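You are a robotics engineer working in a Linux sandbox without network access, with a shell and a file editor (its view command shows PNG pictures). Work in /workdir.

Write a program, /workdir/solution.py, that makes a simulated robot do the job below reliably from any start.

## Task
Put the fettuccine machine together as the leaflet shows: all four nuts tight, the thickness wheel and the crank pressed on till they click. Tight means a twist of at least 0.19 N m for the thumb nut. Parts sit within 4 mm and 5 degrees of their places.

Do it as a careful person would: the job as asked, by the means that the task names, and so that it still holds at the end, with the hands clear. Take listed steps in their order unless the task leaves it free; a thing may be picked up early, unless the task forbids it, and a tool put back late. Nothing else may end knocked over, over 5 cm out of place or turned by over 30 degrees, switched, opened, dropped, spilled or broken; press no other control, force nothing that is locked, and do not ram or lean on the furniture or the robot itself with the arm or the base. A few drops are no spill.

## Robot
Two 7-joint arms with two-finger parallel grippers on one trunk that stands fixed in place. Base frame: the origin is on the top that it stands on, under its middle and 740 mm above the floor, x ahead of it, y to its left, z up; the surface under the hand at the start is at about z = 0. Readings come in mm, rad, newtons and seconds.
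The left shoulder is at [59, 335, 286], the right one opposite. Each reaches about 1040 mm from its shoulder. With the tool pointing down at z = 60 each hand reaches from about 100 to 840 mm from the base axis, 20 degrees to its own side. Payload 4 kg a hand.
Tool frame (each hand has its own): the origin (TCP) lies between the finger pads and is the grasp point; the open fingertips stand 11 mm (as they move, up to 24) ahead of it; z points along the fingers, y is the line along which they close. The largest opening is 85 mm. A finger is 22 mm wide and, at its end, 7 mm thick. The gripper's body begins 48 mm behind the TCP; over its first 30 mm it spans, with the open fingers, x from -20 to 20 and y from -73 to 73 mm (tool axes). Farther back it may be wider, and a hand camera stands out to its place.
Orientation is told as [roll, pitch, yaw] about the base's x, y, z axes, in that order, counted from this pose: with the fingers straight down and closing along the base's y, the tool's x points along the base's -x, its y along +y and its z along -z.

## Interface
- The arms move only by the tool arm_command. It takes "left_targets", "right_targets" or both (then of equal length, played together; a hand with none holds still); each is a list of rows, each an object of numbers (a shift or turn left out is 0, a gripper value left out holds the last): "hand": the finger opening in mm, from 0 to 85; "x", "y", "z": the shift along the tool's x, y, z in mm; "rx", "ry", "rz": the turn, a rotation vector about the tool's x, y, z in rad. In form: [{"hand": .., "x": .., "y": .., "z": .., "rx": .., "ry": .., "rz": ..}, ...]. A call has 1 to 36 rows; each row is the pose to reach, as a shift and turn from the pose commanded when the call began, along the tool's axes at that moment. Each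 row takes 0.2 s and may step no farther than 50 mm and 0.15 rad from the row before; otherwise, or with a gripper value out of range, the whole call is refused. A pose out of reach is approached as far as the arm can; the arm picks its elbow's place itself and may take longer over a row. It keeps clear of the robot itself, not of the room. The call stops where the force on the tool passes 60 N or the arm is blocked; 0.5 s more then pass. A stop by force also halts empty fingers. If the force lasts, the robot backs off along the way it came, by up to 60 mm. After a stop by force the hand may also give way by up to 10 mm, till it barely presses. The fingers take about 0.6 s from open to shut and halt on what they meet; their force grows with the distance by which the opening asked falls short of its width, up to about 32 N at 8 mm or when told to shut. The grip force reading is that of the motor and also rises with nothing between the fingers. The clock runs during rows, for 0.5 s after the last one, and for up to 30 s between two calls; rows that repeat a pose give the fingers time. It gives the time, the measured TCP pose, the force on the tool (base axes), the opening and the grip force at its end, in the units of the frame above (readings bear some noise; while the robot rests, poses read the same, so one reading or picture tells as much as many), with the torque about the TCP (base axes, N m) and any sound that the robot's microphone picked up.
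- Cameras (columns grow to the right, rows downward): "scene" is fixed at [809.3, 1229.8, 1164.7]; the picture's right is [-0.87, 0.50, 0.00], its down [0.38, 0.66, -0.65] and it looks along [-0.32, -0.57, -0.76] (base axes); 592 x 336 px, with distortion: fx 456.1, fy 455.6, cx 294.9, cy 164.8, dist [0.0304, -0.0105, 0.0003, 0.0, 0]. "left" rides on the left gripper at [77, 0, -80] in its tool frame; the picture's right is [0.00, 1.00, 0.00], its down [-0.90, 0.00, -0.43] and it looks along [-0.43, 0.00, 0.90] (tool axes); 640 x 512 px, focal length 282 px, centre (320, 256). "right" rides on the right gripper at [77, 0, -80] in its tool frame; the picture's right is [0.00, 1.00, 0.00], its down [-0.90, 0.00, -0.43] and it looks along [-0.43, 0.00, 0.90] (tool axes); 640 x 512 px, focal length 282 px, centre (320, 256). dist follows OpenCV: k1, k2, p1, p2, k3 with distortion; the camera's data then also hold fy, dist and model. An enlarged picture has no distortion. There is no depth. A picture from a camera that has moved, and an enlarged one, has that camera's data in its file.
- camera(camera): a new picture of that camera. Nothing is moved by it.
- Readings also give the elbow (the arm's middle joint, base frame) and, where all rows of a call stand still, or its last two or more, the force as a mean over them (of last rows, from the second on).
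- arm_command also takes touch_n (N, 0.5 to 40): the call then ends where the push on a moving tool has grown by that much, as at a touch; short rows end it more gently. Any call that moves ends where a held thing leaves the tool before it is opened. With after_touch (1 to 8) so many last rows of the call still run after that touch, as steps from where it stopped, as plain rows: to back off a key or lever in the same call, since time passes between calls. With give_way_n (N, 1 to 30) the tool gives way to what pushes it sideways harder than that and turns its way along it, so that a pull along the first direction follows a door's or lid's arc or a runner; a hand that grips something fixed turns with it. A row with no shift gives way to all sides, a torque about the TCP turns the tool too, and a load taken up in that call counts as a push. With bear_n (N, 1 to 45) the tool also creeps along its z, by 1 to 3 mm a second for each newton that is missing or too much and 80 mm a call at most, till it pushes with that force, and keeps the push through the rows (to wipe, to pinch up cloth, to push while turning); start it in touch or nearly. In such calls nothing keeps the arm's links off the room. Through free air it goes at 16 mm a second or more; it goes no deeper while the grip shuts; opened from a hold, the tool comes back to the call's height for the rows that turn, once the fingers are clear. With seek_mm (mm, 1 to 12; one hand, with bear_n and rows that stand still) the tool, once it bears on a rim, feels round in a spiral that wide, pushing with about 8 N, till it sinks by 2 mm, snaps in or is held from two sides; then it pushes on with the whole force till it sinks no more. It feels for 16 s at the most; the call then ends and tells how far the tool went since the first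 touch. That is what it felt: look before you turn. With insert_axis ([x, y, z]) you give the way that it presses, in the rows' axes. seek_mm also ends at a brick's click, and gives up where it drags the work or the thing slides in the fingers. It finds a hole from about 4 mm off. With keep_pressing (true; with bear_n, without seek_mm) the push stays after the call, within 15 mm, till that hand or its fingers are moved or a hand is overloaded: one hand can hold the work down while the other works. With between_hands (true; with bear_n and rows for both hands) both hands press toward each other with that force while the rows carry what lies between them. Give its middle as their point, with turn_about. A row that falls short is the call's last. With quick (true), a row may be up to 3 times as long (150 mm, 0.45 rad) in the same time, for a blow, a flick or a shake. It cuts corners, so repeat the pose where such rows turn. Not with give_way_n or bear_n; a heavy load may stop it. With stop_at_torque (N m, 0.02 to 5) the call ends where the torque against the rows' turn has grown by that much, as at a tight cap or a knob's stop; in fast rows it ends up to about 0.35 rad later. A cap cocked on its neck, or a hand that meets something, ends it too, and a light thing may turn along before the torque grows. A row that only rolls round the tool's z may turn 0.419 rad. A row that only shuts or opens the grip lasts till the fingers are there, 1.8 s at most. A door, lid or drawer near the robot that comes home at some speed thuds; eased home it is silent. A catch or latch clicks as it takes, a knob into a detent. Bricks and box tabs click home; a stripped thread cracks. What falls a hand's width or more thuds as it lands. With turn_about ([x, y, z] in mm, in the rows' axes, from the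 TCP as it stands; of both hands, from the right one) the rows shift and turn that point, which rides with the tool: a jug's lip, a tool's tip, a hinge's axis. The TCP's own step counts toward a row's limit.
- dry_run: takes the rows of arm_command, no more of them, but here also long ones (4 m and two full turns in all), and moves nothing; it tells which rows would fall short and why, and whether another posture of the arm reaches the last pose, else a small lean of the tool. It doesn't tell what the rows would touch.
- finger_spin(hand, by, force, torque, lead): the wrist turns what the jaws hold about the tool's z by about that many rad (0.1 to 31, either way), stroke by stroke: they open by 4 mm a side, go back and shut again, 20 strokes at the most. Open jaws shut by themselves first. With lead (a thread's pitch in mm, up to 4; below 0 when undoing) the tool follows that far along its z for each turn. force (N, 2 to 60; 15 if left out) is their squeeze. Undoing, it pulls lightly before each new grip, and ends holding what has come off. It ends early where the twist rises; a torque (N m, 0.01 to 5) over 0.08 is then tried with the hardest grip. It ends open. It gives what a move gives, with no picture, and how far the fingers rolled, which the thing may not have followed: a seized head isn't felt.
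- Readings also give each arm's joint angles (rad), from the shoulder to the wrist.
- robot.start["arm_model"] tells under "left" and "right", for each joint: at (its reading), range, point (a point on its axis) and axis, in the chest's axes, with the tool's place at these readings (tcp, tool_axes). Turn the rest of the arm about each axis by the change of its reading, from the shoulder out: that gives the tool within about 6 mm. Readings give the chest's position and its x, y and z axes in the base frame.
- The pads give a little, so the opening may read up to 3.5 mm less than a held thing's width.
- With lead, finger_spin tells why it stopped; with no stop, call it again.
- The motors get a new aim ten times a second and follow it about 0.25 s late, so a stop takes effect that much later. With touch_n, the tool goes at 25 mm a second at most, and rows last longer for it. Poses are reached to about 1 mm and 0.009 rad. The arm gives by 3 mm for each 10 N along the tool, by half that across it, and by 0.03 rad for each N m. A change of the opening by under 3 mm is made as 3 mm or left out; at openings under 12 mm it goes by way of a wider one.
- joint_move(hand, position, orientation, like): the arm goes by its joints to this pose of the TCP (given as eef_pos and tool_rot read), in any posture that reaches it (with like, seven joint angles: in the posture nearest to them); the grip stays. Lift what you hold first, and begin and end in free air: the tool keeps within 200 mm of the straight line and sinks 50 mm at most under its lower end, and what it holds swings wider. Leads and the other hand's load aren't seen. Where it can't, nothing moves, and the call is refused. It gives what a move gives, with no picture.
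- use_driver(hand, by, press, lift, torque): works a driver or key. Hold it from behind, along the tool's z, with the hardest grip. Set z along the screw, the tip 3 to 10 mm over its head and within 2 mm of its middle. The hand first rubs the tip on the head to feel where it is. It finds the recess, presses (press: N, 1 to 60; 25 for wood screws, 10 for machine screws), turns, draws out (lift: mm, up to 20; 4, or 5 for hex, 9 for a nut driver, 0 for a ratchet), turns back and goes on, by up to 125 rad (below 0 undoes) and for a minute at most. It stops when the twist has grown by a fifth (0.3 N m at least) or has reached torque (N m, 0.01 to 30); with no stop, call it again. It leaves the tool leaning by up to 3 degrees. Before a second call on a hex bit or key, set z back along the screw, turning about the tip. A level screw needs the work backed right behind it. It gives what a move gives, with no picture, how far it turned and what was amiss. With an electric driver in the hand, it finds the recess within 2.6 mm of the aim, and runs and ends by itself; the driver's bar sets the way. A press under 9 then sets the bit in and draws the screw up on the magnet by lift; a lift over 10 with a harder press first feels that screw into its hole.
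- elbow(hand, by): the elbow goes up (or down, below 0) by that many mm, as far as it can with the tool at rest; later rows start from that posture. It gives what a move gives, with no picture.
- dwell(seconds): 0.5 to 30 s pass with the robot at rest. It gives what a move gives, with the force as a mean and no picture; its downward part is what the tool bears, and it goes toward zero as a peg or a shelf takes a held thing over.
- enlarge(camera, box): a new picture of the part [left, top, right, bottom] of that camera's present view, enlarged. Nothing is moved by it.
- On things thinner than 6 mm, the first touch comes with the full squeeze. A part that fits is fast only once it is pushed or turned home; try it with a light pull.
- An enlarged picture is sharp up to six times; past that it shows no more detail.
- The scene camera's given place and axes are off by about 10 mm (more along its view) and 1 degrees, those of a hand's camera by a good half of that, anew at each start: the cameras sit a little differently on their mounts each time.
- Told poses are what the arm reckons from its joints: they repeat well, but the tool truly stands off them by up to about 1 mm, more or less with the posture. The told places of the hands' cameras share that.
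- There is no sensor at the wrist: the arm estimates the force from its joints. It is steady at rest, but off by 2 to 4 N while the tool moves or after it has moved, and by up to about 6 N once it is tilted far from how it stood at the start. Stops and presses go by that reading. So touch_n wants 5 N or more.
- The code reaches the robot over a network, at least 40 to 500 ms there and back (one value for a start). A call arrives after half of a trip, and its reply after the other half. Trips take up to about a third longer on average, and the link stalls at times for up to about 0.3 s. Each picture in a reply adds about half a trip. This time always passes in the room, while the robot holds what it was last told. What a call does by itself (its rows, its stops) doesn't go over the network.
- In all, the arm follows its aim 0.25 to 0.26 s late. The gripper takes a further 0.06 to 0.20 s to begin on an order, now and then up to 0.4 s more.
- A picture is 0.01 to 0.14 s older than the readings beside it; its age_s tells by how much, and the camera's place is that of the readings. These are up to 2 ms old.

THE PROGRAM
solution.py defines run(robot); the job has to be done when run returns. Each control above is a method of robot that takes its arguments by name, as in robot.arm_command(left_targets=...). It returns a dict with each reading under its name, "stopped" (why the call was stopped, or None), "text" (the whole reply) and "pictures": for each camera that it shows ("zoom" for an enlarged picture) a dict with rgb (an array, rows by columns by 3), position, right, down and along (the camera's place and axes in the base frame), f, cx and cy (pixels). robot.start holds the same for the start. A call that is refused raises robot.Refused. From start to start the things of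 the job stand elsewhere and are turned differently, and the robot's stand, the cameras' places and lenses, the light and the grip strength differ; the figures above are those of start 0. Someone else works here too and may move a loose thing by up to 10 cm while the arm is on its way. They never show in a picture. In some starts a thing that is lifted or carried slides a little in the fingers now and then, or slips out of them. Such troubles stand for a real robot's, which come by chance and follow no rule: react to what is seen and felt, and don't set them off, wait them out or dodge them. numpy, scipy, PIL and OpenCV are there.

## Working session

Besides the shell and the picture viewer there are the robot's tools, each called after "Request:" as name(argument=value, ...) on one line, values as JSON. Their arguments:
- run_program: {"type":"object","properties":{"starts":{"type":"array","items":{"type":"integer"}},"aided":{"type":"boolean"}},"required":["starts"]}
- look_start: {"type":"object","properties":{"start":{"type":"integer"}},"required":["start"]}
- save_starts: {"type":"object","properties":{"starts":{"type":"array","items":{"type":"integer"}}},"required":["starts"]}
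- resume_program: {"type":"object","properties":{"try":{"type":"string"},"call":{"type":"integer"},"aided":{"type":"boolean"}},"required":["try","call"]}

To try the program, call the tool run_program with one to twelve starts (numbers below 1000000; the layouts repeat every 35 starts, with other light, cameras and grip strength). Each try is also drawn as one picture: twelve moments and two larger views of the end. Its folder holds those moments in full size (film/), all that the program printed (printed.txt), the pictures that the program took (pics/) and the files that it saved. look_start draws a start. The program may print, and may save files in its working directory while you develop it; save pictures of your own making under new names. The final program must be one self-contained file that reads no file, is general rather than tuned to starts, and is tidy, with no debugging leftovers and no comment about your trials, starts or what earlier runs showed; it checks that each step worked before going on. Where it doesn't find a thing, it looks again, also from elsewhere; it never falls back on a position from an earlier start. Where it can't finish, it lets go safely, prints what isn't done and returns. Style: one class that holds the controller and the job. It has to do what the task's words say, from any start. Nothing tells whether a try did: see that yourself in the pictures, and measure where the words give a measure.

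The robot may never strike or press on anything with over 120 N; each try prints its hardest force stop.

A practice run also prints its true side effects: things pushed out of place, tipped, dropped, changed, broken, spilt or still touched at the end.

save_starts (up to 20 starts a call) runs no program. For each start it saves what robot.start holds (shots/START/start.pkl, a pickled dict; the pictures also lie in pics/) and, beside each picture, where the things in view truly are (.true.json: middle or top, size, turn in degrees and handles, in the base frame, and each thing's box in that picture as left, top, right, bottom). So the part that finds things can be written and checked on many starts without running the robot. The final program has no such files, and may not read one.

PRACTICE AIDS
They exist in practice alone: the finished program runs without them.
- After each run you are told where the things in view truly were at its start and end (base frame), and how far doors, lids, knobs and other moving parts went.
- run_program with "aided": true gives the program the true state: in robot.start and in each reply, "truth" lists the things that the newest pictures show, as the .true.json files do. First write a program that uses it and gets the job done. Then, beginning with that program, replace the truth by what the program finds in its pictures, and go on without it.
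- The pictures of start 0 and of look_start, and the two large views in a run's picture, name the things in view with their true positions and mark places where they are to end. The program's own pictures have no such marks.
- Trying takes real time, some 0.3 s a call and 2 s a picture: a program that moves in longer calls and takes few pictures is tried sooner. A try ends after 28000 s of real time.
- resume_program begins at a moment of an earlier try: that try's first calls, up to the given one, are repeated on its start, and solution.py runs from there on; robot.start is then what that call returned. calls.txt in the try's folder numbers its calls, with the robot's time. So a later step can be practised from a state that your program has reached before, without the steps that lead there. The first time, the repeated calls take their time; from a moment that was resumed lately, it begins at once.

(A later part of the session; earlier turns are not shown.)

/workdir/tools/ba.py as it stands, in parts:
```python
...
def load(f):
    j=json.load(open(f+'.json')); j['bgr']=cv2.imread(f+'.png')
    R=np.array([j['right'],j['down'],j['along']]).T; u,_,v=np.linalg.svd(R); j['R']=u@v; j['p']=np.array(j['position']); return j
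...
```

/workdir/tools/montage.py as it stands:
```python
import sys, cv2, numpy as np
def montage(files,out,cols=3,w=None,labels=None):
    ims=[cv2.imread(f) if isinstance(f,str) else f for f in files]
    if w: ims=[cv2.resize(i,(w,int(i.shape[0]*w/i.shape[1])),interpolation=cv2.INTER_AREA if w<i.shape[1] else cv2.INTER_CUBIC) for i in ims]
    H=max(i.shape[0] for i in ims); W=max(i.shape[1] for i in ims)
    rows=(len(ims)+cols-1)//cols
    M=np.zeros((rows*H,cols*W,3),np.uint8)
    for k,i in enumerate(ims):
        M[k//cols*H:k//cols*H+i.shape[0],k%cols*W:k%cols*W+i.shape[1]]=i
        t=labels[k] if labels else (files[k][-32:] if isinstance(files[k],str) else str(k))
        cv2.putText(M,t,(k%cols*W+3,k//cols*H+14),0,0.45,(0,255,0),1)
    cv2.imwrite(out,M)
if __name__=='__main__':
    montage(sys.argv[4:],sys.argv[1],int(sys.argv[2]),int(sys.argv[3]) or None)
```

```bash
cd /workdir; cat src/d_vision.py src/e_arm.py; cat tools/dv.py tools/fit_frame.py
```

```text
# ---------------------------------------------------------------- fitting models to pictures

# image: smoothed RGB; camera and tool: their poses in the base frame; cover: solids of the fingers there.
View = namedtuple("View", "image f centre camera tool cover")
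Match = namedtuple("Match", "points normals found weight")
EDGE_STEP = 5.0         # grey levels a pixel that count as half an edge


def project(view, points):
    """Pixels of points given in the camera's axes."""
    return view.centre + view.f * points[:, :2] / np.maximum(points[:, 2:], 1.0)


def sample(image, pixels):
    pixels = pixels.astype(np.float32)
    return cv2.remap(image, pixels[..., 0], pixels[..., 1], cv2.INTER_LINEAR, borderMode=cv2.BORDER_REPLICATE)


def in_picture(view, pixels, margin=3):
    return ((pixels > margin) & (pixels < np.array(view.image.shape[1::-1]) - 1 - margin)).all(-1)


def visible_edges(view, shape, pose, others=NO_SOLIDS):
    """Edge points of the shape that the view shows, with their pixels and their normals in the picture."""
    to_camera = inverse(view.camera) @ pose
    eye = inverse(to_camera)[:3, 3]
    points, tangents = outline(shape, eye)
    pixels = project(view, carry(to_camera, points))
    along = project(view, carry(to_camera, points + 0.1 * tangents)) - pixels
    depth = carry(to_camera, points)[:, 2]
    keep = np.flatnonzero(in_picture(view, pixels) & (depth > 15)
                          & (np.linalg.norm(along, axis=1) * depth > 0.03 * view.f))
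    keep = keep[~hidden(shape.solids, eye, points[keep])]
    keep = keep[~hidden(np.concatenate([view.cover, others]), view.camera[:3, 3], carry(pose, points[keep]))]
    return points[keep], pixels[keep], unit(along[keep])[:, ::-1] * [1, -1]


def match_edges(view, shape, pose, reach, others=NO_SOLIDS):
    """For each visible edge point, the clearest nearby step in the picture across that edge."""
    points, pixels, normals = visible_edges(view, shape, pose, others)
    if not len(points):
        return Match(points, normals, pixels, np.zeros(0))
    steps = np.arange(-np.ceil(2 * reach + 1), np.ceil(2 * reach + 1) + 0.1, 0.5)
    across = pixels[:, None] + steps[:, None] * normals[:, None]
    sideways = normals[:, None, ::-1] * [1, -1]
    profile = sum(sample(view.image, across + k * sideways) for k in (-1.5, 0, 1.5)) / 3
    slope = np.sqrt(((profile[:, 2:] - profile[:, :-2]) ** 2).mean(2))
    before, here, after = slope[:, :-2], slope[:, 1:-1], slope[:, 2:]
    offset = steps[2:-2] + 0.25 * (before - after) / np.minimum(before - 2 * here + after, -1e-6)
    strength = here ** 2 / (here ** 2 + EDGE_STEP ** 2) * ((here >= before) & (here > after))
    best = (strength * np.sqrt(here) * np.exp(-0.5 * (steps[2:-2] / reach) ** 2)).argmax(1)
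    rows = np.arange(len(points))
    weight = strength[rows, best]
    return Match(points, normals, pixels + normals * np.where(weight > 0, offset[rows, best], 0)[:, None], weight)


def misses(view, match, to_camera):
    return ((project(view, carry(to_camera, match.points)) - match.found) * match.normals).sum(1)


def fit(views, shape, place, slack, reaches=(6, 4, 2.5, 1.5, 1.2), others=NO_SOLIDS):
    """The numbers p for which the shape's edges lie best on the pictures.

    place(p, k) gives the poses of the camera and of the shape for view k; slack is how far from zero
    each number is expected to be.
    """
    slack = np.asarray(slack, float)
    p = np.zeros(len(slack))

    def residual(q):
        poses = [place(q, k) for k in range(len(views))]
        return np.concatenate([misses(v, m, inverse(c) @ s) for v, m, (c, s) in zip(views, matches, poses)])

    for reach in reaches:
        matches = []
        for k, view in enumerate(views):
            camera, pose = place(p, k)
            matches.append(match_edges(view._replace(camera=camera), shape, pose, reach, others))
        strength = np.concatenate([m.weight for m in matches])
        for _ in range(4):
            r = residual(p)
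            jacobian = np.stack([(residual(p + d) - r) * 100 for d in np.diag(slack / 100)], 1)
            weighted = jacobian.T * (0.2 * strength / (1 + (r / (0.5 * reach)) ** 2) ** 2)
            p = p - slack * np.linalg.solve(weighted @ jacobian + np.eye(len(p)), weighted @ r + p / slack)
    return p


def edge_score(view, shape, pose, others=NO_SOLIDS):
    """The share of the visible edge points that lie on an edge of the picture, and their number."""
    match = match_edges(view, shape, pose, 1.2, others)
    hits = match.weight * np.exp(-0.5 * (misses(view, match, inverse(view.camera) @ pose) / 0.9) ** 2)
    return hits.sum() / max(len(hits), 1), len(hits)


# ---------------------------------------------------------------- the arm

DOWN = np.diag([-1.0, 1.0, -1.0, 1.0])      # the tool pointing down, closing along y
LENS_TILT = np.arcsin(0.43)
LENS = shift(77, 0, -80) @ turn(Y, -LENS_TILT) @ turn(Z, 90 * DEG)


def tip_depth(opening):
    """How far the fingertips stand ahead of the TCP."""
    return 11 + 57.15 * (np.sqrt(1 - ((opening / 2 - 5) / 57.15) ** 2) - 0.761)


def finger_solids(opening):
    half, parts = opening / 2, [box((-39, 39), (-45, 45), (-150, -52))]
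    for side in (-1, 1):
        parts += [box((-12.5, 12.5), (side * (half - 1), side * (half + 9)), (-20, tip_depth(opening) + 1.5)),
                  box((-15, 15), (side * (half + 2), side * (half + 19)), (-22, tip_depth(opening) - 18)),
                  box((-21, 21), (side * 3, side * (half + 36)), (-60, tip_depth(opening) - 37))]
    return join(*parts)


def arm_chain(model, joints):
    """The tool's pose and the points on the joints' axes, in the chest's axes."""
    pose, points = np.eye(4), []
    for angle, at, point, axis in zip(joints, model["at"], model["point"], model["axis"]):
        points.append(carry(pose, point))
        joint = turn(unit(np.array(axis)), angle - at)
        joint[:3, 3] = point - joint[:3, :3] @ point
        pose = pose @ joint
    tool = shift(*model["tcp"])
    tool[:3, :3] = np.transpose(model["tool_axes"])
    return pose @ tool, np.array(points)


def arm_posture(model, pose):
    """Joint angles with the elbow up that reach the pose (chest's axes), and how far they stay from their limits."""
    wrist = carry(pose, [0, 0, -309]) - model["point"][1]
    bearing = np.arctan2(wrist[1], wrist[0])
    guess = np.array([bearing * model["axis"][0][2], 0.3, 0, 1.7, 0, 1.1, 0])
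    twist = step_of(inverse(arm_chain(model, guess)[0]) @ pose)
    guess[6] = wrap(twist[5] * np.sign(np.dot(model["axis"][6], model["tool_axes"][2])))

    def miss(joints):
        return np.r_[step_of(inverse(pose) @ arm_chain(model, joints)[0]) * [1, 1, 1, 300, 300, 300], 3 * joints[2]]

    solution = least_squares(miss, guess, method="lm", xtol=1e-4, ftol=1e-4, max_nfev=250)
    joints = wrap(solution.x)
    low, high = np.transpose(model["range"])
    spare = min((joints - low).min(), (high - joints).min())
    return joints, spare if np.linalg.norm(solution.fun[:6]) < 1 else -1.0

# dev helpers on top of src/*
import sys, json, glob, os
sys.path.insert(0,'/workdir/tools')
from montage import montage
G=globals()
for f in sorted(glob.glob('/workdir/src/[a-f]_*.py')):
    exec(compile(open(f).read(),f,'exec'),G)
np.set_printoptions(suppress=True,precision=3,linewidth=170)
def loadv(f,mount=np.zeros(6)):
    j=json.load(open(f+'.json')); rgb=cv2.imread(f+'.png')[...,::-1]
    T=np.eye(4); T[:3,:3]=Rotation.from_matrix(np.array([j['right'],j['down'],j['along']]).T).as_matrix(); T[:3,3]=j['position']
    return View(cv2.GaussianBlur(rgb.astype('f4'),(0,0),0.8),j['f'],np.array([j['cx'],j['cy']])-0.5,T@nudge(mount),None,NO_SOLIDS)
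def draw(view,items,scale=2,others=NO_SOLIDS,crop=False):
    im=cv2.resize(view.image[...,::-1].clip(0,255).astype('u1'),None,fx=scale,fy=scale,interpolation=cv2.INTER_CUBIC); allp=[]
    for shape,pose in items:
        _,px,_=visible_edges(view,shape,pose,others); allp.append(px)
        for u in (px+0.5)*scale-0.5: cv2.circle(im,(int(u[0]*16),int(u[1]*16)),14,(0,255,0),-1,cv2.LINE_AA,4)
    if crop:
        p=np.concatenate(allp)*scale; a=np.maximum(p.min(0)-25,0).astype(int); b=(p.max(0)+25).astype(int); im=im[a[1]:b[1],a[0]:b[0]].copy()
    return im
def lastruns(n=1): 
    return sorted(glob.glob('/workdir/runs/*'),key=lambda s:(int(os.path.basename(s).split('_')[0]),int(s.split('start')[1].split('_')[0])))[-n:]
def fit_dims(views,build,dims,free,pose0,mount0,mount_slack=(3,3,3,.01,.01,.01),pose_slack=(5,5,1e-3,1e-6,1e-6,.03),reaches=(6,4,3,2,1.5,1.2,1.2),vslack=(.4,.4,.4,.001,.001,.001),others=NO_SOLIDS,dslack=2.):
    """joint fit of model dimensions, object pose, camera mount and small per-view errors"""
    global samples_on, fused
    so,fu=samples_on,fused
    dims=dict(dims); nv=len(views); nd=len(free)
    slack=np.r_[[dslack]*nd,pose_slack,mount_slack,np.tile(vslack,nv)]
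    p=np.zeros(len(slack)); d0=np.array([dims[k] for k in free],float)
    cams=lambda p:[v.camera@nudge(mount0+p[nd+6:nd+12]+p[nd+12+6*k:nd+18+6*k]) for k,v in enumerate(views)]
    pose=lambda p:pose0@nudge(p[nd:nd+6])
    D=lambda p:dims|dict(zip(free,d0+p[:nd]))
    for reach in reaches:
        log=[]; keeps=[]
        def rec(l,gap=2.5): r=so(l,gap); log.append(r); return r
        def frec(*s):
            a=join(*s); G['samples_on']=so; b=fu(*s); G['samples_on']=rec
            S={tuple(x) for x in np.c_[b.points,b.tangents]}; keeps.append(np.array([tuple(x) in S for x in np.c_[a.points,a.tangents]],bool)); return b
        G['samples_on'],G['fused']=rec,frec
        sh=build(D(p)); eyes=[carry(inverse(pose(p)),c[:3,3]) for c in cams(p)]
        base=[outline(sh,e)[0] for e in eyes]
        dP=[]
        for i in range(nd):
            it=iter(log); ki=iter(keeps)
            def frep(*s): a=join(*s); k=next(ki); return a._replace(points=a.points[k],tangents=a.tangents[k])
            G['samples_on'],G['fused']=(lambda l,gap=2.5:next(it)),frep
            q=p.copy(); q[i]+=0.01; s2=build(D(q)); dP.append([(outline(s2,e)[0]-b)/0.01 for e,b in zip(eyes,base)])
        G['samples_on'],G['fused']=so,fu
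        M=[match_edges(v._replace(camera=c),sh,pose(p),reach,others) for v,c in zip(views,cams(p))]
        from scipy.spatial import cKDTree
        idx=[cKDTree(b).query(m.points)[1] if len(m.points) else np.zeros(0,int) for b,m in zip(base,M)]
        dPk=[np.array([dP[i][k][idx[k]] for i in range(nd)]).reshape(nd,-1,3) for k in range(nv)]
        pb=p.copy()
        def res(q): return np.concatenate([misses(v,m._replace(points=m.points+np.tensordot(q[:nd]-pb[:nd],dPk[k],1)),inverse(c)@pose(q)) for k,(v,m,c) in enumerate(zip(views,M,cams(q)))])
        w0=np.concatenate([m.weight for m in M])
        for _ in range(3):
            r=res(p); J=np.stack([(res(p+d)-r)*100 for d in np.diag(slack/100)],1)
            W=J.T*(0.2*w0/(1+(r/(0.5*reach))**2)**2); H=W@J+np.eye(len(p))
            p=p-slack*np.linalg.solve(H,W@r+p/slack)
    sd=slack*np.sqrt(np.diag(np.linalg.inv(H)))
    print('median miss',np.median(abs(res(p))[w0>0.5]).round(2),'n',len(w0))
    print(', '.join('%s=%.2f(%.2f)'%(k,d0[i]+p[i],sd[i]) for i,k in enumerate(free)))
    print('pose',pose(p)[:3,3],step_of(pose(p))[3:]/DEG,'mount',(mount0+p[nd+6:nd+12])*[1,1,1,1/DEG,1/DEG,1/DEG],'sd',sd[nd+6:nd+12]*[1,1,1,1/DEG,1/DEG,1/DEG])
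    print('view errs rms',np.sqrt((p[nd+12:].reshape(-1,6)**2).mean(0))*[1,1,1,1/DEG,1/DEG,1/DEG])
    return D(p),pose(p),mount0+p[nd+6:nd+12],[v._replace(camera=c) for v,c in zip(views,cams(p))]
from dv import *
import dv
def build(d):
    g=type('o',(),d); parts=[box((g.bx0,g.bx1),(-g.by,g.by),(0,g.bz)),box((g.gx0,-g.xo),(-g.gy,g.gy),(g.bz,g.gz)),rod((g.px,0),g.pr,g.gz,g.pz)]
    slots=[(g.yc,g.wc),(g.y4,g.w),(g.y3,g.w),(g.y2,g.w),(g.y1,g.w)]
    for s in(-1,1):
        parts.append(box((s*g.xi,s*g.xo),(-g.cy,g.cy),(g.bz,g.zs)))
        ends=[(-g.cy,0)]+[e for y,w in slots for e in((y-w/2,g.cw),(y+w/2,g.cw))]+[(g.cy,0)]
        for (a,ca),(b,cb) in zip(ends[::2],ends[1::2]):
            o=[(a,g.zs),(b,g.zs)]+([(b,g.zt-g.ch)] if cb else [])+[(b-cb,g.zt),(a+ca,g.zt)]+([(a,g.zt-g.ch)] if ca else [])
            parts.append(prism(o,s*g.xi,s*g.xo,0))
        for t in(-1,1):
            parts.append(rod((s*g.sx,t*g.sy),g.sr,g.zt,g.sz))
            parts.append(prism([(g.uy+t*a,b) for a,b in[(g.uw/2,g.uz0),(g.uo,g.uz0),(g.uo,g.uz1),(g.uw/2+g.ucw,g.uz1),(g.uw/2,g.uz1-g.uch)]],s*g.xi,s*g.ux,0))
        parts.append(box((s*g.xi,s*g.ux),(g.uy-g.uw/2,g.uy+g.uw/2),(g.uz0,g.uzb)))
        parts.append(box((s*g.rx,s*(g.rx+g.rw)),(-g.ry-g.rw,g.ry+g.rw),(g.bz,g.rz)))
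        parts.append(box((-g.rx,g.rx),(s*g.ry,s*(g.ry+g.rw)),(g.bz,g.rz)))
    return dv.fused(*parts)
dims=dict(bx0=-140,bx1=98,by=95,bz=6,gx0=-138,gy=30,gz=124,px=-121,pr=3.3,pz=134,yc=-63.5,wc=5,y4=-42,y3=-16,y2=15,y1=41,w=10.8,xi=79,xo=97,cy=92,zs=100,cw=1.5,ch=4,zt=123,sx=88,sy=81,sr=2.9,sz=150,
  uy=63,uw=5,uo=8,uz0=91,uz1=121,ucw=1.2,uch=3,ux=70,uzb=95,rx=68,ry=73,rw=3,rz=9)
if __name__=='__main__':
    V=[loadv('/workdir/runs/007_start0/'+k) for k in 'f0 f1 f2 f3 f4 f5 g0 g1 g2 g3'.split()]+[loadv('/workdir/runs/010_start0/h%02d'%k) for k in range(15)]
    pose=flat(322,358.5,0,159*DEG); m=np.array([-2,3,8,-.003,.002,.006])
    wide=[v for v in V if v.f<650]
    dims,pose,m,W=fit_dims(wide,build,dims,list(dims),pose,m,reaches=(5,4,3,2,2,1.5))
    dims,pose,m,W=fit_dims(V,build,dims,list(dims),pose,m,reaches=(4,3,2,1.5,1.2))
    import pickle; pickle.dump((dims,pose,m),open('/workdir/tmp/frame.pkl','wb'))
    sh=build(dims)
    montage([draw(W[k],[(sh,pose)],1.4) for k in (2,17,18,20)],'/workdir/tmp/m1.png',2)
```

```bash
cd /workdir; cat tmp/body.py; cat tools/devlib.py tools/montage.py; ls runs/012_start0 runs/008_start0; cat shots/0/pics/000_scene.true.json | python3 -c "import json,sys; d=json.load(sys.stdin); [print(x) for x in (d if isinstance(d,list) else d.items())]"
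```

```text
import json,time
def run(robot):
    M=robot.start['arm_model']; chest=shift(*robot.start['chest position'])
    def pose(r,h='left'):
        A=shift(*r[h+'_eef_pos']); A[:3,:3]=Rotation.from_euler('xyz',r[h+'_tool_rot']).as_matrix(); return A@DOWN
    def jm(h,T):
        t=time.time(); q,sp=arm_posture(M[h],inverse(chest)@T); t=time.time()-t
        try: r=robot.joint_move(hand=h,position=T[:3,3].tolist(),orientation=Rotation.from_matrix((T@DOWN)[:3,:3]).as_euler('xyz').tolist(),like=q.tolist())
        except robot.Refused as e: print('refused',e,q,sp); return
        print('jm %.2fs'%t,r['time'],q.round(2),round(sp,2),r[h+'_joint angles'],(step_of(pose(r,h)@inverse(T))[3:]/DEG).round(2),(pose(r,h)-T)[:3,3].round(1),r['stopped']); return r
    def snap(name,zoom=1,lift=18,h='left'):
        robot.dwell(seconds=0.5)
        w=320/zoom; hh=256/zoom; cy=max(256-281.6*np.tan(lift*DEG),hh)
        p=robot.enlarge(camera=h,box=[320-w,cy-hh,320+w,cy+hh])['pictures']['zoom']
        cv2.imwrite(name+'.png',p['rgb'][...,::-1]); json.dump({k:(v.tolist() if hasattr(v,'tolist') else v) for k,v in p.items() if k!='rgb'},open(name+'.json','w'))
    def look(name,pt,yaw,tilt,dist,zoom,lift=18):
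        T=flat(*pt,yaw*DEG)@turn(Y,-tilt*DEG)@shift(0,0,dist)@turn(Y,LENS_TILT-lift*DEG)@DOWN@shift(-77,0,80)
        if jm('left',T): snap(name,zoom,lift)
    r=jm('right',flat(330,-320,380,-90*DEG)@DOWN); print(r['text'])
    r=jm('left',flat(380,300,250,-90*DEG)@DOWN)
    for d in [(0,0),(0.3,0),(0.3,0),(0.3,0),(-0.3,0),(-0.3,0),(0,.5),(0,.5),(0,-1),(10,0),(-10,0),(0,10),(0,-10),(0,0)]:
        r=robot.arm_command(left_targets=[dict(x=d[0],y=d[1])]); r2=robot.dwell(seconds=0.5); print(d,r['left_eef_pos'],r['left_tool_rot'],r2['left_eef_pos'],r2['left_tool_rot'])
    k=0
    for pt,yaw,tilt,dist,zoom in [((400,30,24),-90,0,280,1.7),((400,30,24),-150,15,280,1.7),((400,30,24),-230,25,300,1.7),((270,30,40),-90,0,280,1.7),((260,30,40),-90,40,280,2),((260,30,40),-130,40,280,2),((260,30,40),-180,40,280,2),((260,30,40),-270,10,280,2),((240,30,40),-60,40,280,2),((240,30,40),-210,15,260,2)]:
        look('r%02d'%k,pt,yaw,tilt,dist,zoom); k+=1
    k=0
    for pt,yaw,tilt,dist,zoom in [((440,690,14),-90,0,220,2),((440,690,14),-180,30,220,2),((440,690,14),-270,30,220,2),((293,703,14),-90,10,260,1.7),((293,703,14),-200,30,260,1.7),((350,570,14),-180,20,280,1.5),((350,570,14),-250,20,280,1.5)]:
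        look('l%02d'%k,pt,yaw,tilt,dist,zoom); k+=1
    for k,yaw in enumerate((-30,-120)):
        r=jm('left',flat(520,560,300,yaw*DEG)@DOWN@turn(X,0))
        robot.arm_command(left_targets=[dict(hand=(85,10)[k])])
        c=robot.start['pictures']['scene']; q=np.array([c['right'],c['down'],c['along']])@(np.array([520,560,390])-c['position']); u=c['cx']+c['f']*q[0]/q[2]; v=c['cy']+c['f']*q[1]/q[2]
        p=robot.enlarge(camera='scene',box=[u-110,v-62,u+110,v+62])['pictures']['zoom']
        cv2.imwrite('s%d.png'%k,p['rgb'][...,::-1])
    jm('right',flat(420,-130,330,-90*DEG)@DOWN@turn(Y,0))
import numpy as np, cv2, json, pickle
from scipy.spatial.transform import Rotation as Rot
R0=np.diag([-1.,1,-1])
def rz(a): return Rot.from_euler('z',a).as_matrix()
def ry(a): return Rot.from_euler('y',a).as_matrix()
def rx(a): return Rot.from_euler('x',a).as_matrix()
def down(yaw,pitch=0): return rz(yaw)@ry(pitch)@R0
D=np.pi/180
class Dev:
    def __init__(s,robot):
        s.r=robot; s.st=dict(robot.start); s.n=0
    def upd(s,r):
        s.st.update(r); s.last=r; return r
    def pose(s,h):
        return np.array(s.st[h+'_eef_pos'],float), Rot.from_euler('xyz',s.st[h+'_tool_rot']).as_matrix()@R0
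    def move(s,h,p=None,R=None,hand=None,step=40,turn=0.14,hold=0,**kw):
        p0,Ra=s.pose(h)
        p=p0 if p is None else np.array(p,float); R=Ra if R is None else R
        d=Ra.T@(p-p0); w=Rot.from_matrix(Ra.T@R).as_rotvec()
        n=int(max(1,np.ceil(np.linalg.norm(d)/step),np.ceil(np.linalg.norm(w)/turn)))
        if n+hold>36:
            s.move(h,(p+p0)/2,Ra@Rot.from_rotvec(w/2).as_matrix(),hand,step,turn,0,**kw)
            return s.move(h,p,R,hand,step,turn,hold,**kw)
        rows=[]
        for k in list(range(1,n+1))+[n]*hold:
            a=d*k/n; b=w*k/n
            row=dict(x=a[0],y=a[1],z=a[2],rx=b[0],ry=b[1],rz=b[2])
            if hand is not None: row['hand']=hand
            rows.append({k:float(v) for k,v in row.items()})
        r=s.upd(s.r.arm_command(**{h+'_targets':rows},**kw))
        p1,R1=s.pose(h)
        print('move',h,np.round(p,1),'err',np.round(p1-p,1),np.round(Rot.from_matrix(R1@R.T).as_rotvec()/D,2),'F',r[h+'_ft_force'],'w',r[h+'_gripper_width'],'q',r[h+'_joint angles'],r['stopped'],list(r.get('pictures',{})))
        return r
    def snap(s,h,name,box=None):
        r=s.r.camera(camera=h) if box is None else s.r.enlarge(camera=h,box=box)
        p=r['pictures'][h if box is None else 'zoom']
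        cv2.imwrite(name+'.png',p['rgb'][...,::-1])
        json.dump({k:(v.tolist() if hasattr(v,'tolist') else v) for k,v in p.items() if k!='rgb'}|{'truth':r.get('truth')},open(name+'.json','w'))
        return p
    def truth(s,name,k=0):
        t=s.st['truth']
        t=t['things'] if isinstance(t,dict) else t
        return [x for x in t if x['name']==name][k]
CAMP=np.array([77.,0,-80]); CAMA=np.array([-0.43,0,0.9029])
def lookat(d,h,target,yaw,tilt,dist,name,zoom=None,lift=0):
    """camera looks at the target; tilt 0 is straight down; the view leans toward yaw; the target is put at 20 deg above the picture middle"""
    a=np.arcsin(0.43)
    R=down(yaw,-(tilt-a+lift*D))
    v=np.array([np.sin(tilt)*np.cos(yaw),np.sin(tilt)*np.sin(yaw),-np.cos(tilt)])
    cam=np.array(target)-dist*v
    p=cam-R@CAMP
    d.move(h,p,R)
    if zoom:
        cy=256-281.6*np.tan(lift*D); w=320/zoom; hh=256/zoom
        cy=max(cy,hh)
        return d.snap(h,name,[320-w,cy-hh,320+w,cy+hh])
    return d.snap(h,name)
import sys, cv2, numpy as np
def montage(files,out,cols=3,w=None,labels=None):
    ims=[cv2.imread(f) if isinstance(f,str) else f for f in files]
    if w: ims=[cv2.resize(i,(w,int(i.shape[0]*w/i.shape[1])),interpolation=cv2.INTER_AREA if w<i.shape[1] else cv2.INTER_CUBIC) for i in ims]
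    H=max(i.shape[0] for i in ims); W=max(i.shape[1] for i in ims)
    rows=(len(ims)+cols-1)//cols
    M=np.zeros((rows*H,cols*W,3),np.uint8)
    for k,i in enumerate(ims):
        M[k//cols*H:k//cols*H+i.shape[0],k%cols*W:k%cols*W+i.shape[1]]=i
        t=labels[k] if labels else (files[k][-32:] if isinstance(files[k],str) else str(k))
        cv2.putText(M,t,(k%cols*W+3,k//cols*H+14),0,0.45,(0,255,0),1)
    cv2.imwrite(out,M)
if __name__=='__main__':
    montage(sys.argv[4:],sys.argv[1],int(sys.argv[2]),int(sys.argv[3]) or None)
runs/008_start0:
b0.json
b0.png
b1.json
b1.png
c0.json
c0.png
c1.json
c1.png
c2.json
c2.png
calls.txt
d0.json
d0.png
d1.json
d1.png
film
film.png
n0.json
n0.png
pics
printed.txt
r0.json
r0.png
r1.json
r1.png
r2.json
r2.png
r3.json
r3.png
r4.json
r4.png
r5.json
r5.png
r6.json
r6.png
r7.json
r7.png
r8.json
r8.png
solution.py
w0.json
w0.png

runs/012_start0:
calls.txt
film
film.png
l00.json
l00.png
l01.json
l01.png
l02.json
l02.png
l03.json
l03.png
l04.json
l04.png
l05.json
l05.png
l06.json
l06.png
pics
printed.txt
r00.json
r00.png
r01.json
r01.png
r02.json
r02.png
r03.json
r03.png
r04.json
r04.png
r05.json
r05.png
r06.json
r06.png
r07.json
r07.png
r09.json
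r09.png
s0.png
s1.png
solution.py
('time_s', 0.0)
('things', [{'name': 'pasta machine frame', 'centre': [342.0, 351.0, 75.0], 'size': [238.0, 190.0, 150.0], 'yaw': 159.0, 'tilt': 0, 'foot_top_z': [0.0, 150.0], 'box': [255, 121, 336, 195]}, {'name': 'long grooved roller', 'centre': [377.0, 39.0, 24.0], 'size': [25.0, 25.0, 211.0], 'yaw': 174.0, 'tilt': 90, 'foot_top_z': [12.0, 36.0], 'box': [233, 96, 258, 132]}, {'name': 'short grooved roller', 'centre': [471.0, 24.0, 24.0], 'size': [25.0, 25.0, 188.0], 'yaw': 173.0, 'tilt': 90, 'foot_top_z': [12.0, 36.0], 'box': [209, 103, 231, 137]}, {'name': 'smooth roller', 'centre': [424.0, 26.0, 24.0], 'size': [25.0, 25.0, 188.0], 'yaw': 173.0, 'tilt': 90, 'foot_top_z': [12.0, 36.0], 'box': [221, 100, 243, 132]}, {'name': 'smooth roller', 'centre': [330.0, 29.0, 24.0], 'size': [25.0, 25.0, 188.0], 'yaw': 173.0, 'tilt': 90, 'foot_top_z': [12.0, 36.0], 'box': [244, 93, 267, 124]}, {'name': 'scraper comb', 'centre': [290.0, 31.0, 32.0], 'size': [188.0, 8.0, 26.0], 'yaw': 88.0, 'tilt': 0, 'foot_top_z': [19.0, 45.0], 'box': [254, 86, 276, 121]}, {'name': 'feed chute', 'centre': [229.0, 33.0, 51.0], 'size': [150.0, 59.0, 90.0], 'yaw': 88.0, 'tilt': 2, 'foot_top_z': [5.0, 97.0], 'box': [264, 73, 287, 118]}, {'name': 'flour dish', 'centre': [293.0, 703.0, 13.0], 'size': [130.0, 140.0, 18.0], 'yaw': 99.0, 'tilt': 0, 'foot_top_z': [4.0, 22.0], 'box': [335, 213, 399, 270]}, {'name': 'bearing bar', 'centre': [307.0, 545.0, 11.0], 'size': [22.0, 184.0, 14.0], 'yaw': 90.0, 'tilt': 0, 'foot_top_z': [4.0, 18.0], 'box': [307, 190, 361, 220]}, {'name': 'bearing bar', 'centre': [307.0, 600.0, 11.0], 'size': [22.0, 184.0, 14.0], 'yaw': 90.0, 'tilt': 0, 'foot_top_z': [4.0, 18.0], 'box': [316, 202, 371, 234]}, {'name': 'thumb nut', 'centre': [430.0, 545.0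, 13.0], 'size': [25.0, 25.0, 17.0], 'yaw': 90.0, 'tilt': 0, 'foot_top_z': [4.0, 21.0], 'box': [295, 215, 303, 225]}, {'name': 'thumb nut', 'centre': [430.0, 600.0, 13.0], 'size': [25.0, 25.0, 17.0], 'yaw': 90.0, 'tilt': 0, 'foot_top_z': [4.0, 21.0], 'box': [304, 229, 312, 238]}, {'name': 'thumb nut', 'centre': [482.0, 545.0, 13.0], 'size': [25.0, 25.0, 17.0], 'yaw': 90.0, 'tilt': 0, 'foot_top_z': [4.0, 21.0], 'box': [280, 223, 288, 232]}, {'name': 'thumb nut', 'centre': [482.0, 600.0, 13.0], 'size': [25.0, 25.0, 17.0], 'yaw': 90.0, 'tilt': 0, 'foot_top_z': [4.0, 21.0], 'box': [289, 236, 297, 245]}, {'name': 'thickness wheel', 'centre': [457.0, 767.0, 14.0], 'size': [31.0, 31.0, 20.0], 'yaw': 90.0, 'tilt': 0, 'foot_top_z': [4.0, 24.0], 'box': [324, 276, 337, 290]}, {'name': 'hand crank', 'centre': [448.0, 690.0, 14.0], 'size': [89.0, 19.0, 84.0], 'yaw': 180.0, 'tilt': 90, 'foot_top_z': [4.0, 23.0], 'box': [298, 247, 339, 268]}])
```

```bash
cd /workdir; python3 tools/montage.py tmp/m1.png 3 640 runs/012_start0/r0[0-7].png runs/012_start0/r09.png; python3 tools/montage.py tmp/m2.png 3 640 runs/012_start0/l0[0-6].png runs/012_start0/s[01].png; ls -la tmp
```

```text
total 8624
drwxr-xr-x 2 agent agent    4096 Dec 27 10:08 .
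drwxr-xr-x 9 agent agent    4096 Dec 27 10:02 ..
-rw-r--r-- 1 agent agent    3007 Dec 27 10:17 body.py
-rw-r--r-- 1 agent agent    1364 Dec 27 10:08 frame.pkl
-rw-r--r-- 1 agent agent     176 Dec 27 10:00 m0.npy
-rw-r--r-- 1 agent agent 4581405 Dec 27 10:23 m1.png
-rw-r--r-- 1 agent agent 4226327 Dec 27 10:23 m2.png
```

View /workdir/tmp/m1.png

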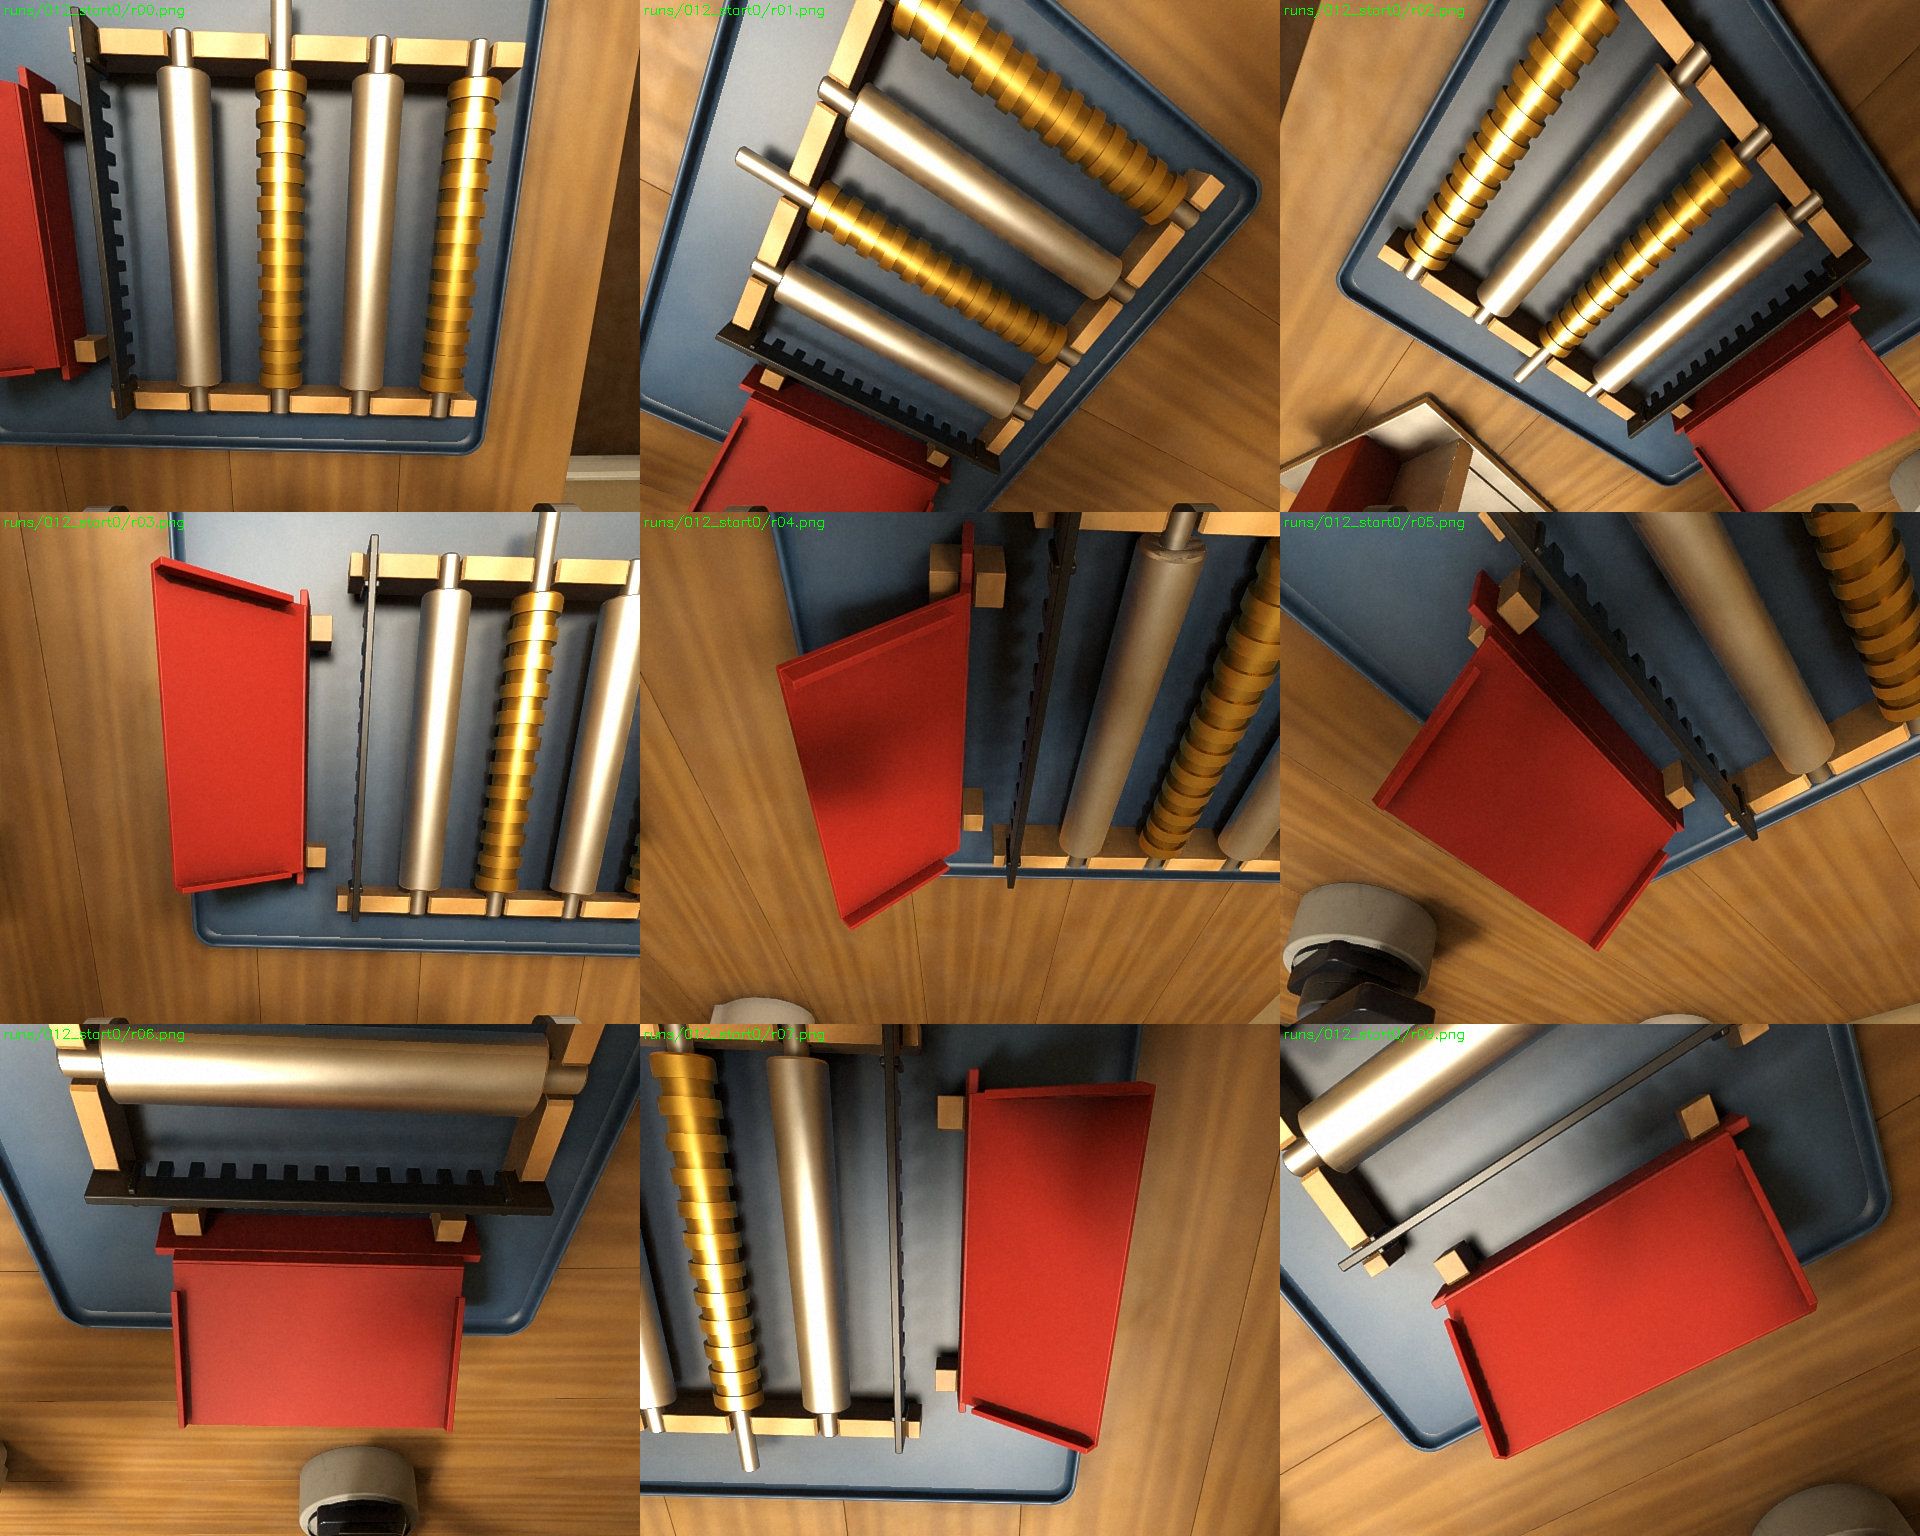

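View /workdir/tmp/m2.png

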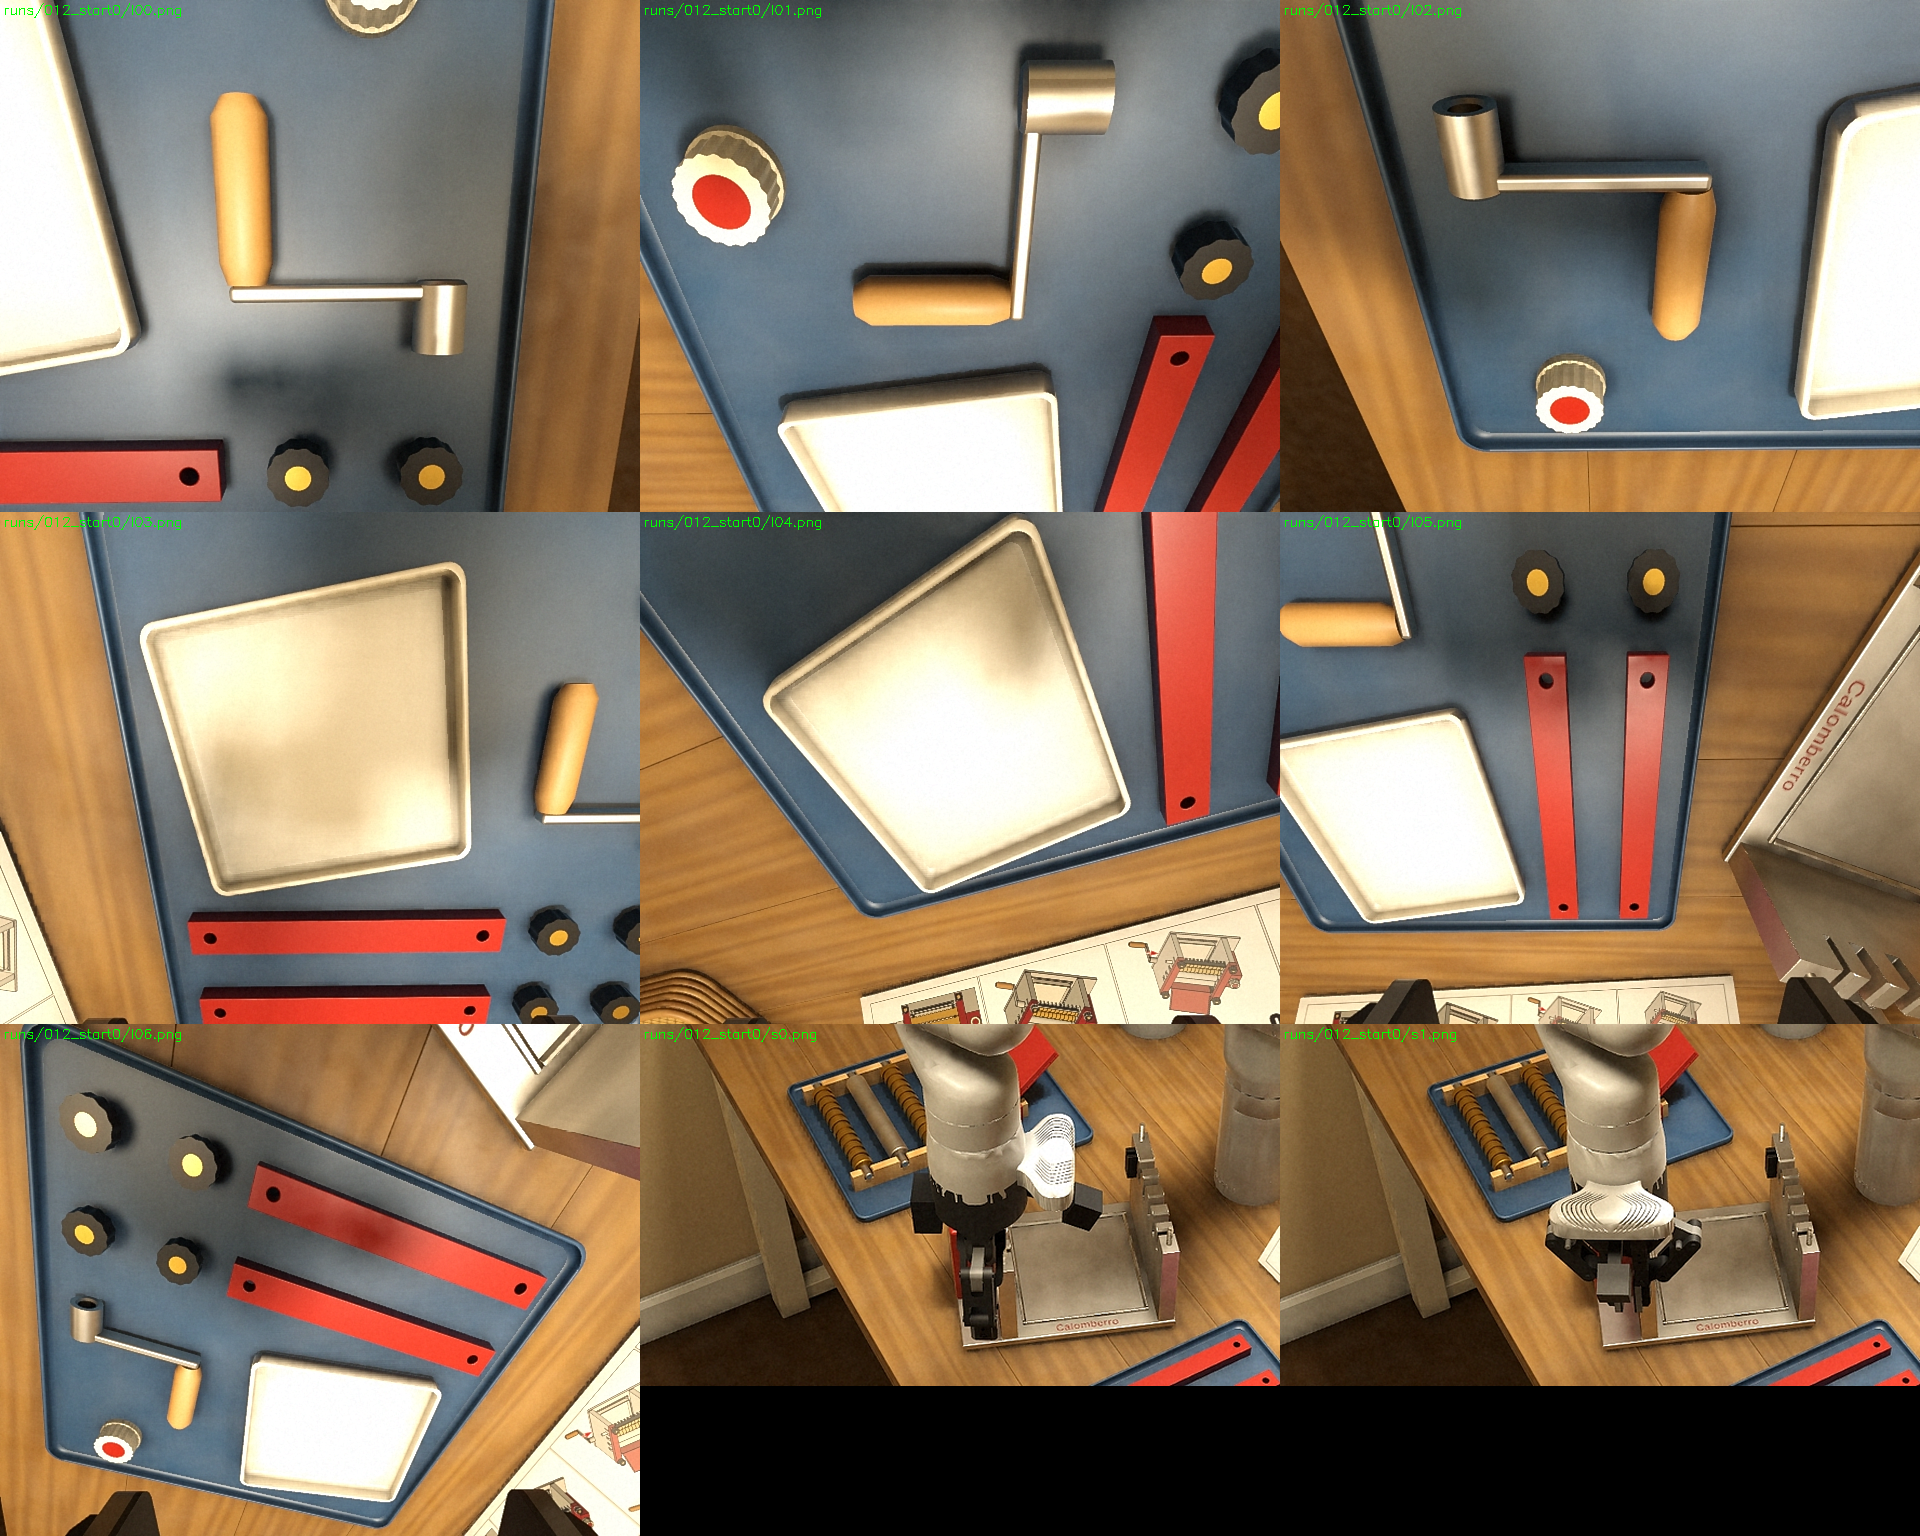

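```bash
cd /workdir; python3 -c "
import cv2
a=cv2.imread('runs/012_start0/s0.png'); b=cv2.imread('runs/012_start0/s1.png'); print(a.shape)
import numpy as np
h,w=a.shape[:2]
c=np.hstack([cv2.resize(x[:, int(w*.3):int(w*.8)],None,fx=2.6,fy=2.6,interpolation=cv2.INTER_CUBIC) for x in (a,b)])
cv2.imwrite('tmp/m1.png',np.clip(255*(c/255.)**0.65,0,255).astype('u1'))"
```

```text
(335, 592, 3)
```

View /workdir/tmp/m1.png

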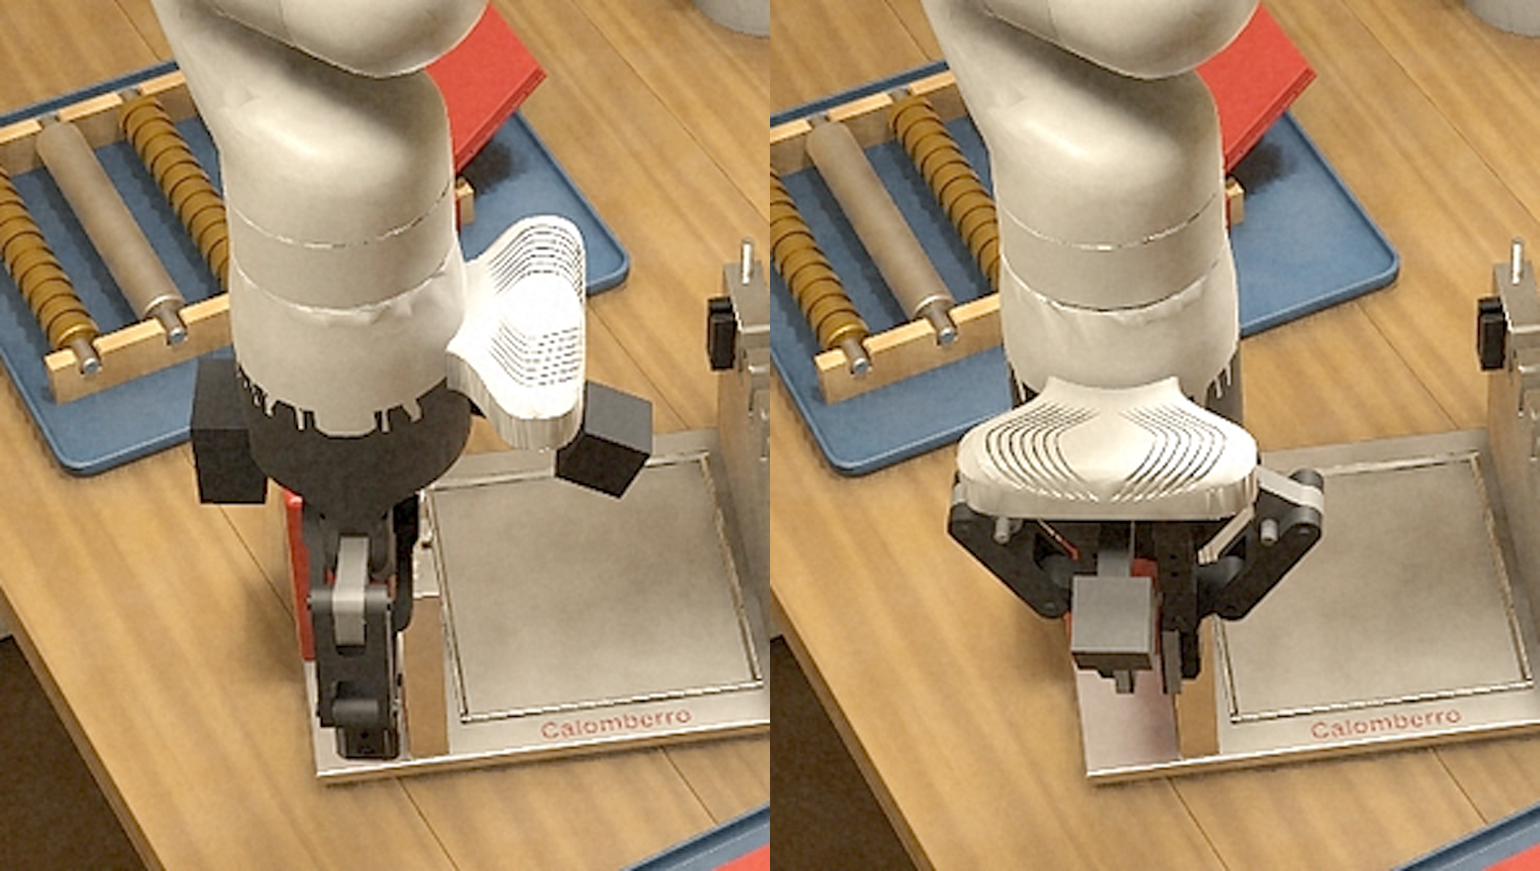

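```bash
cd /workdir
python3 -c "
import cv2,numpy as np
def c(f,x0,y0,x1,y1,s):
    a=cv2.imread(f)[y0:y1,x0:x1]; a=cv2.resize(a,None,fx=s,fy=s,interpolation=cv2.INTER_CUBIC); return np.clip(255*(a/255.)**0.6,0,255).astype('u1')
import sys; sys.path.insert(0,'tools')
from montage import montage
R='runs/012_start0/'
montage([c(R+'r06.png',60,130,360,290,3),c(R+'r00.png',230,10,530,170,3),c(R+'r04.png',130,10,430,170,3),c(R+'r05.png',130,20,430,180,3),c(R+'r09.png',40,200,340,360,3),c(R+'r03.png',130,20,430,180,3)],'tmp/m1.png',2)"
```

```text
(no output)
```

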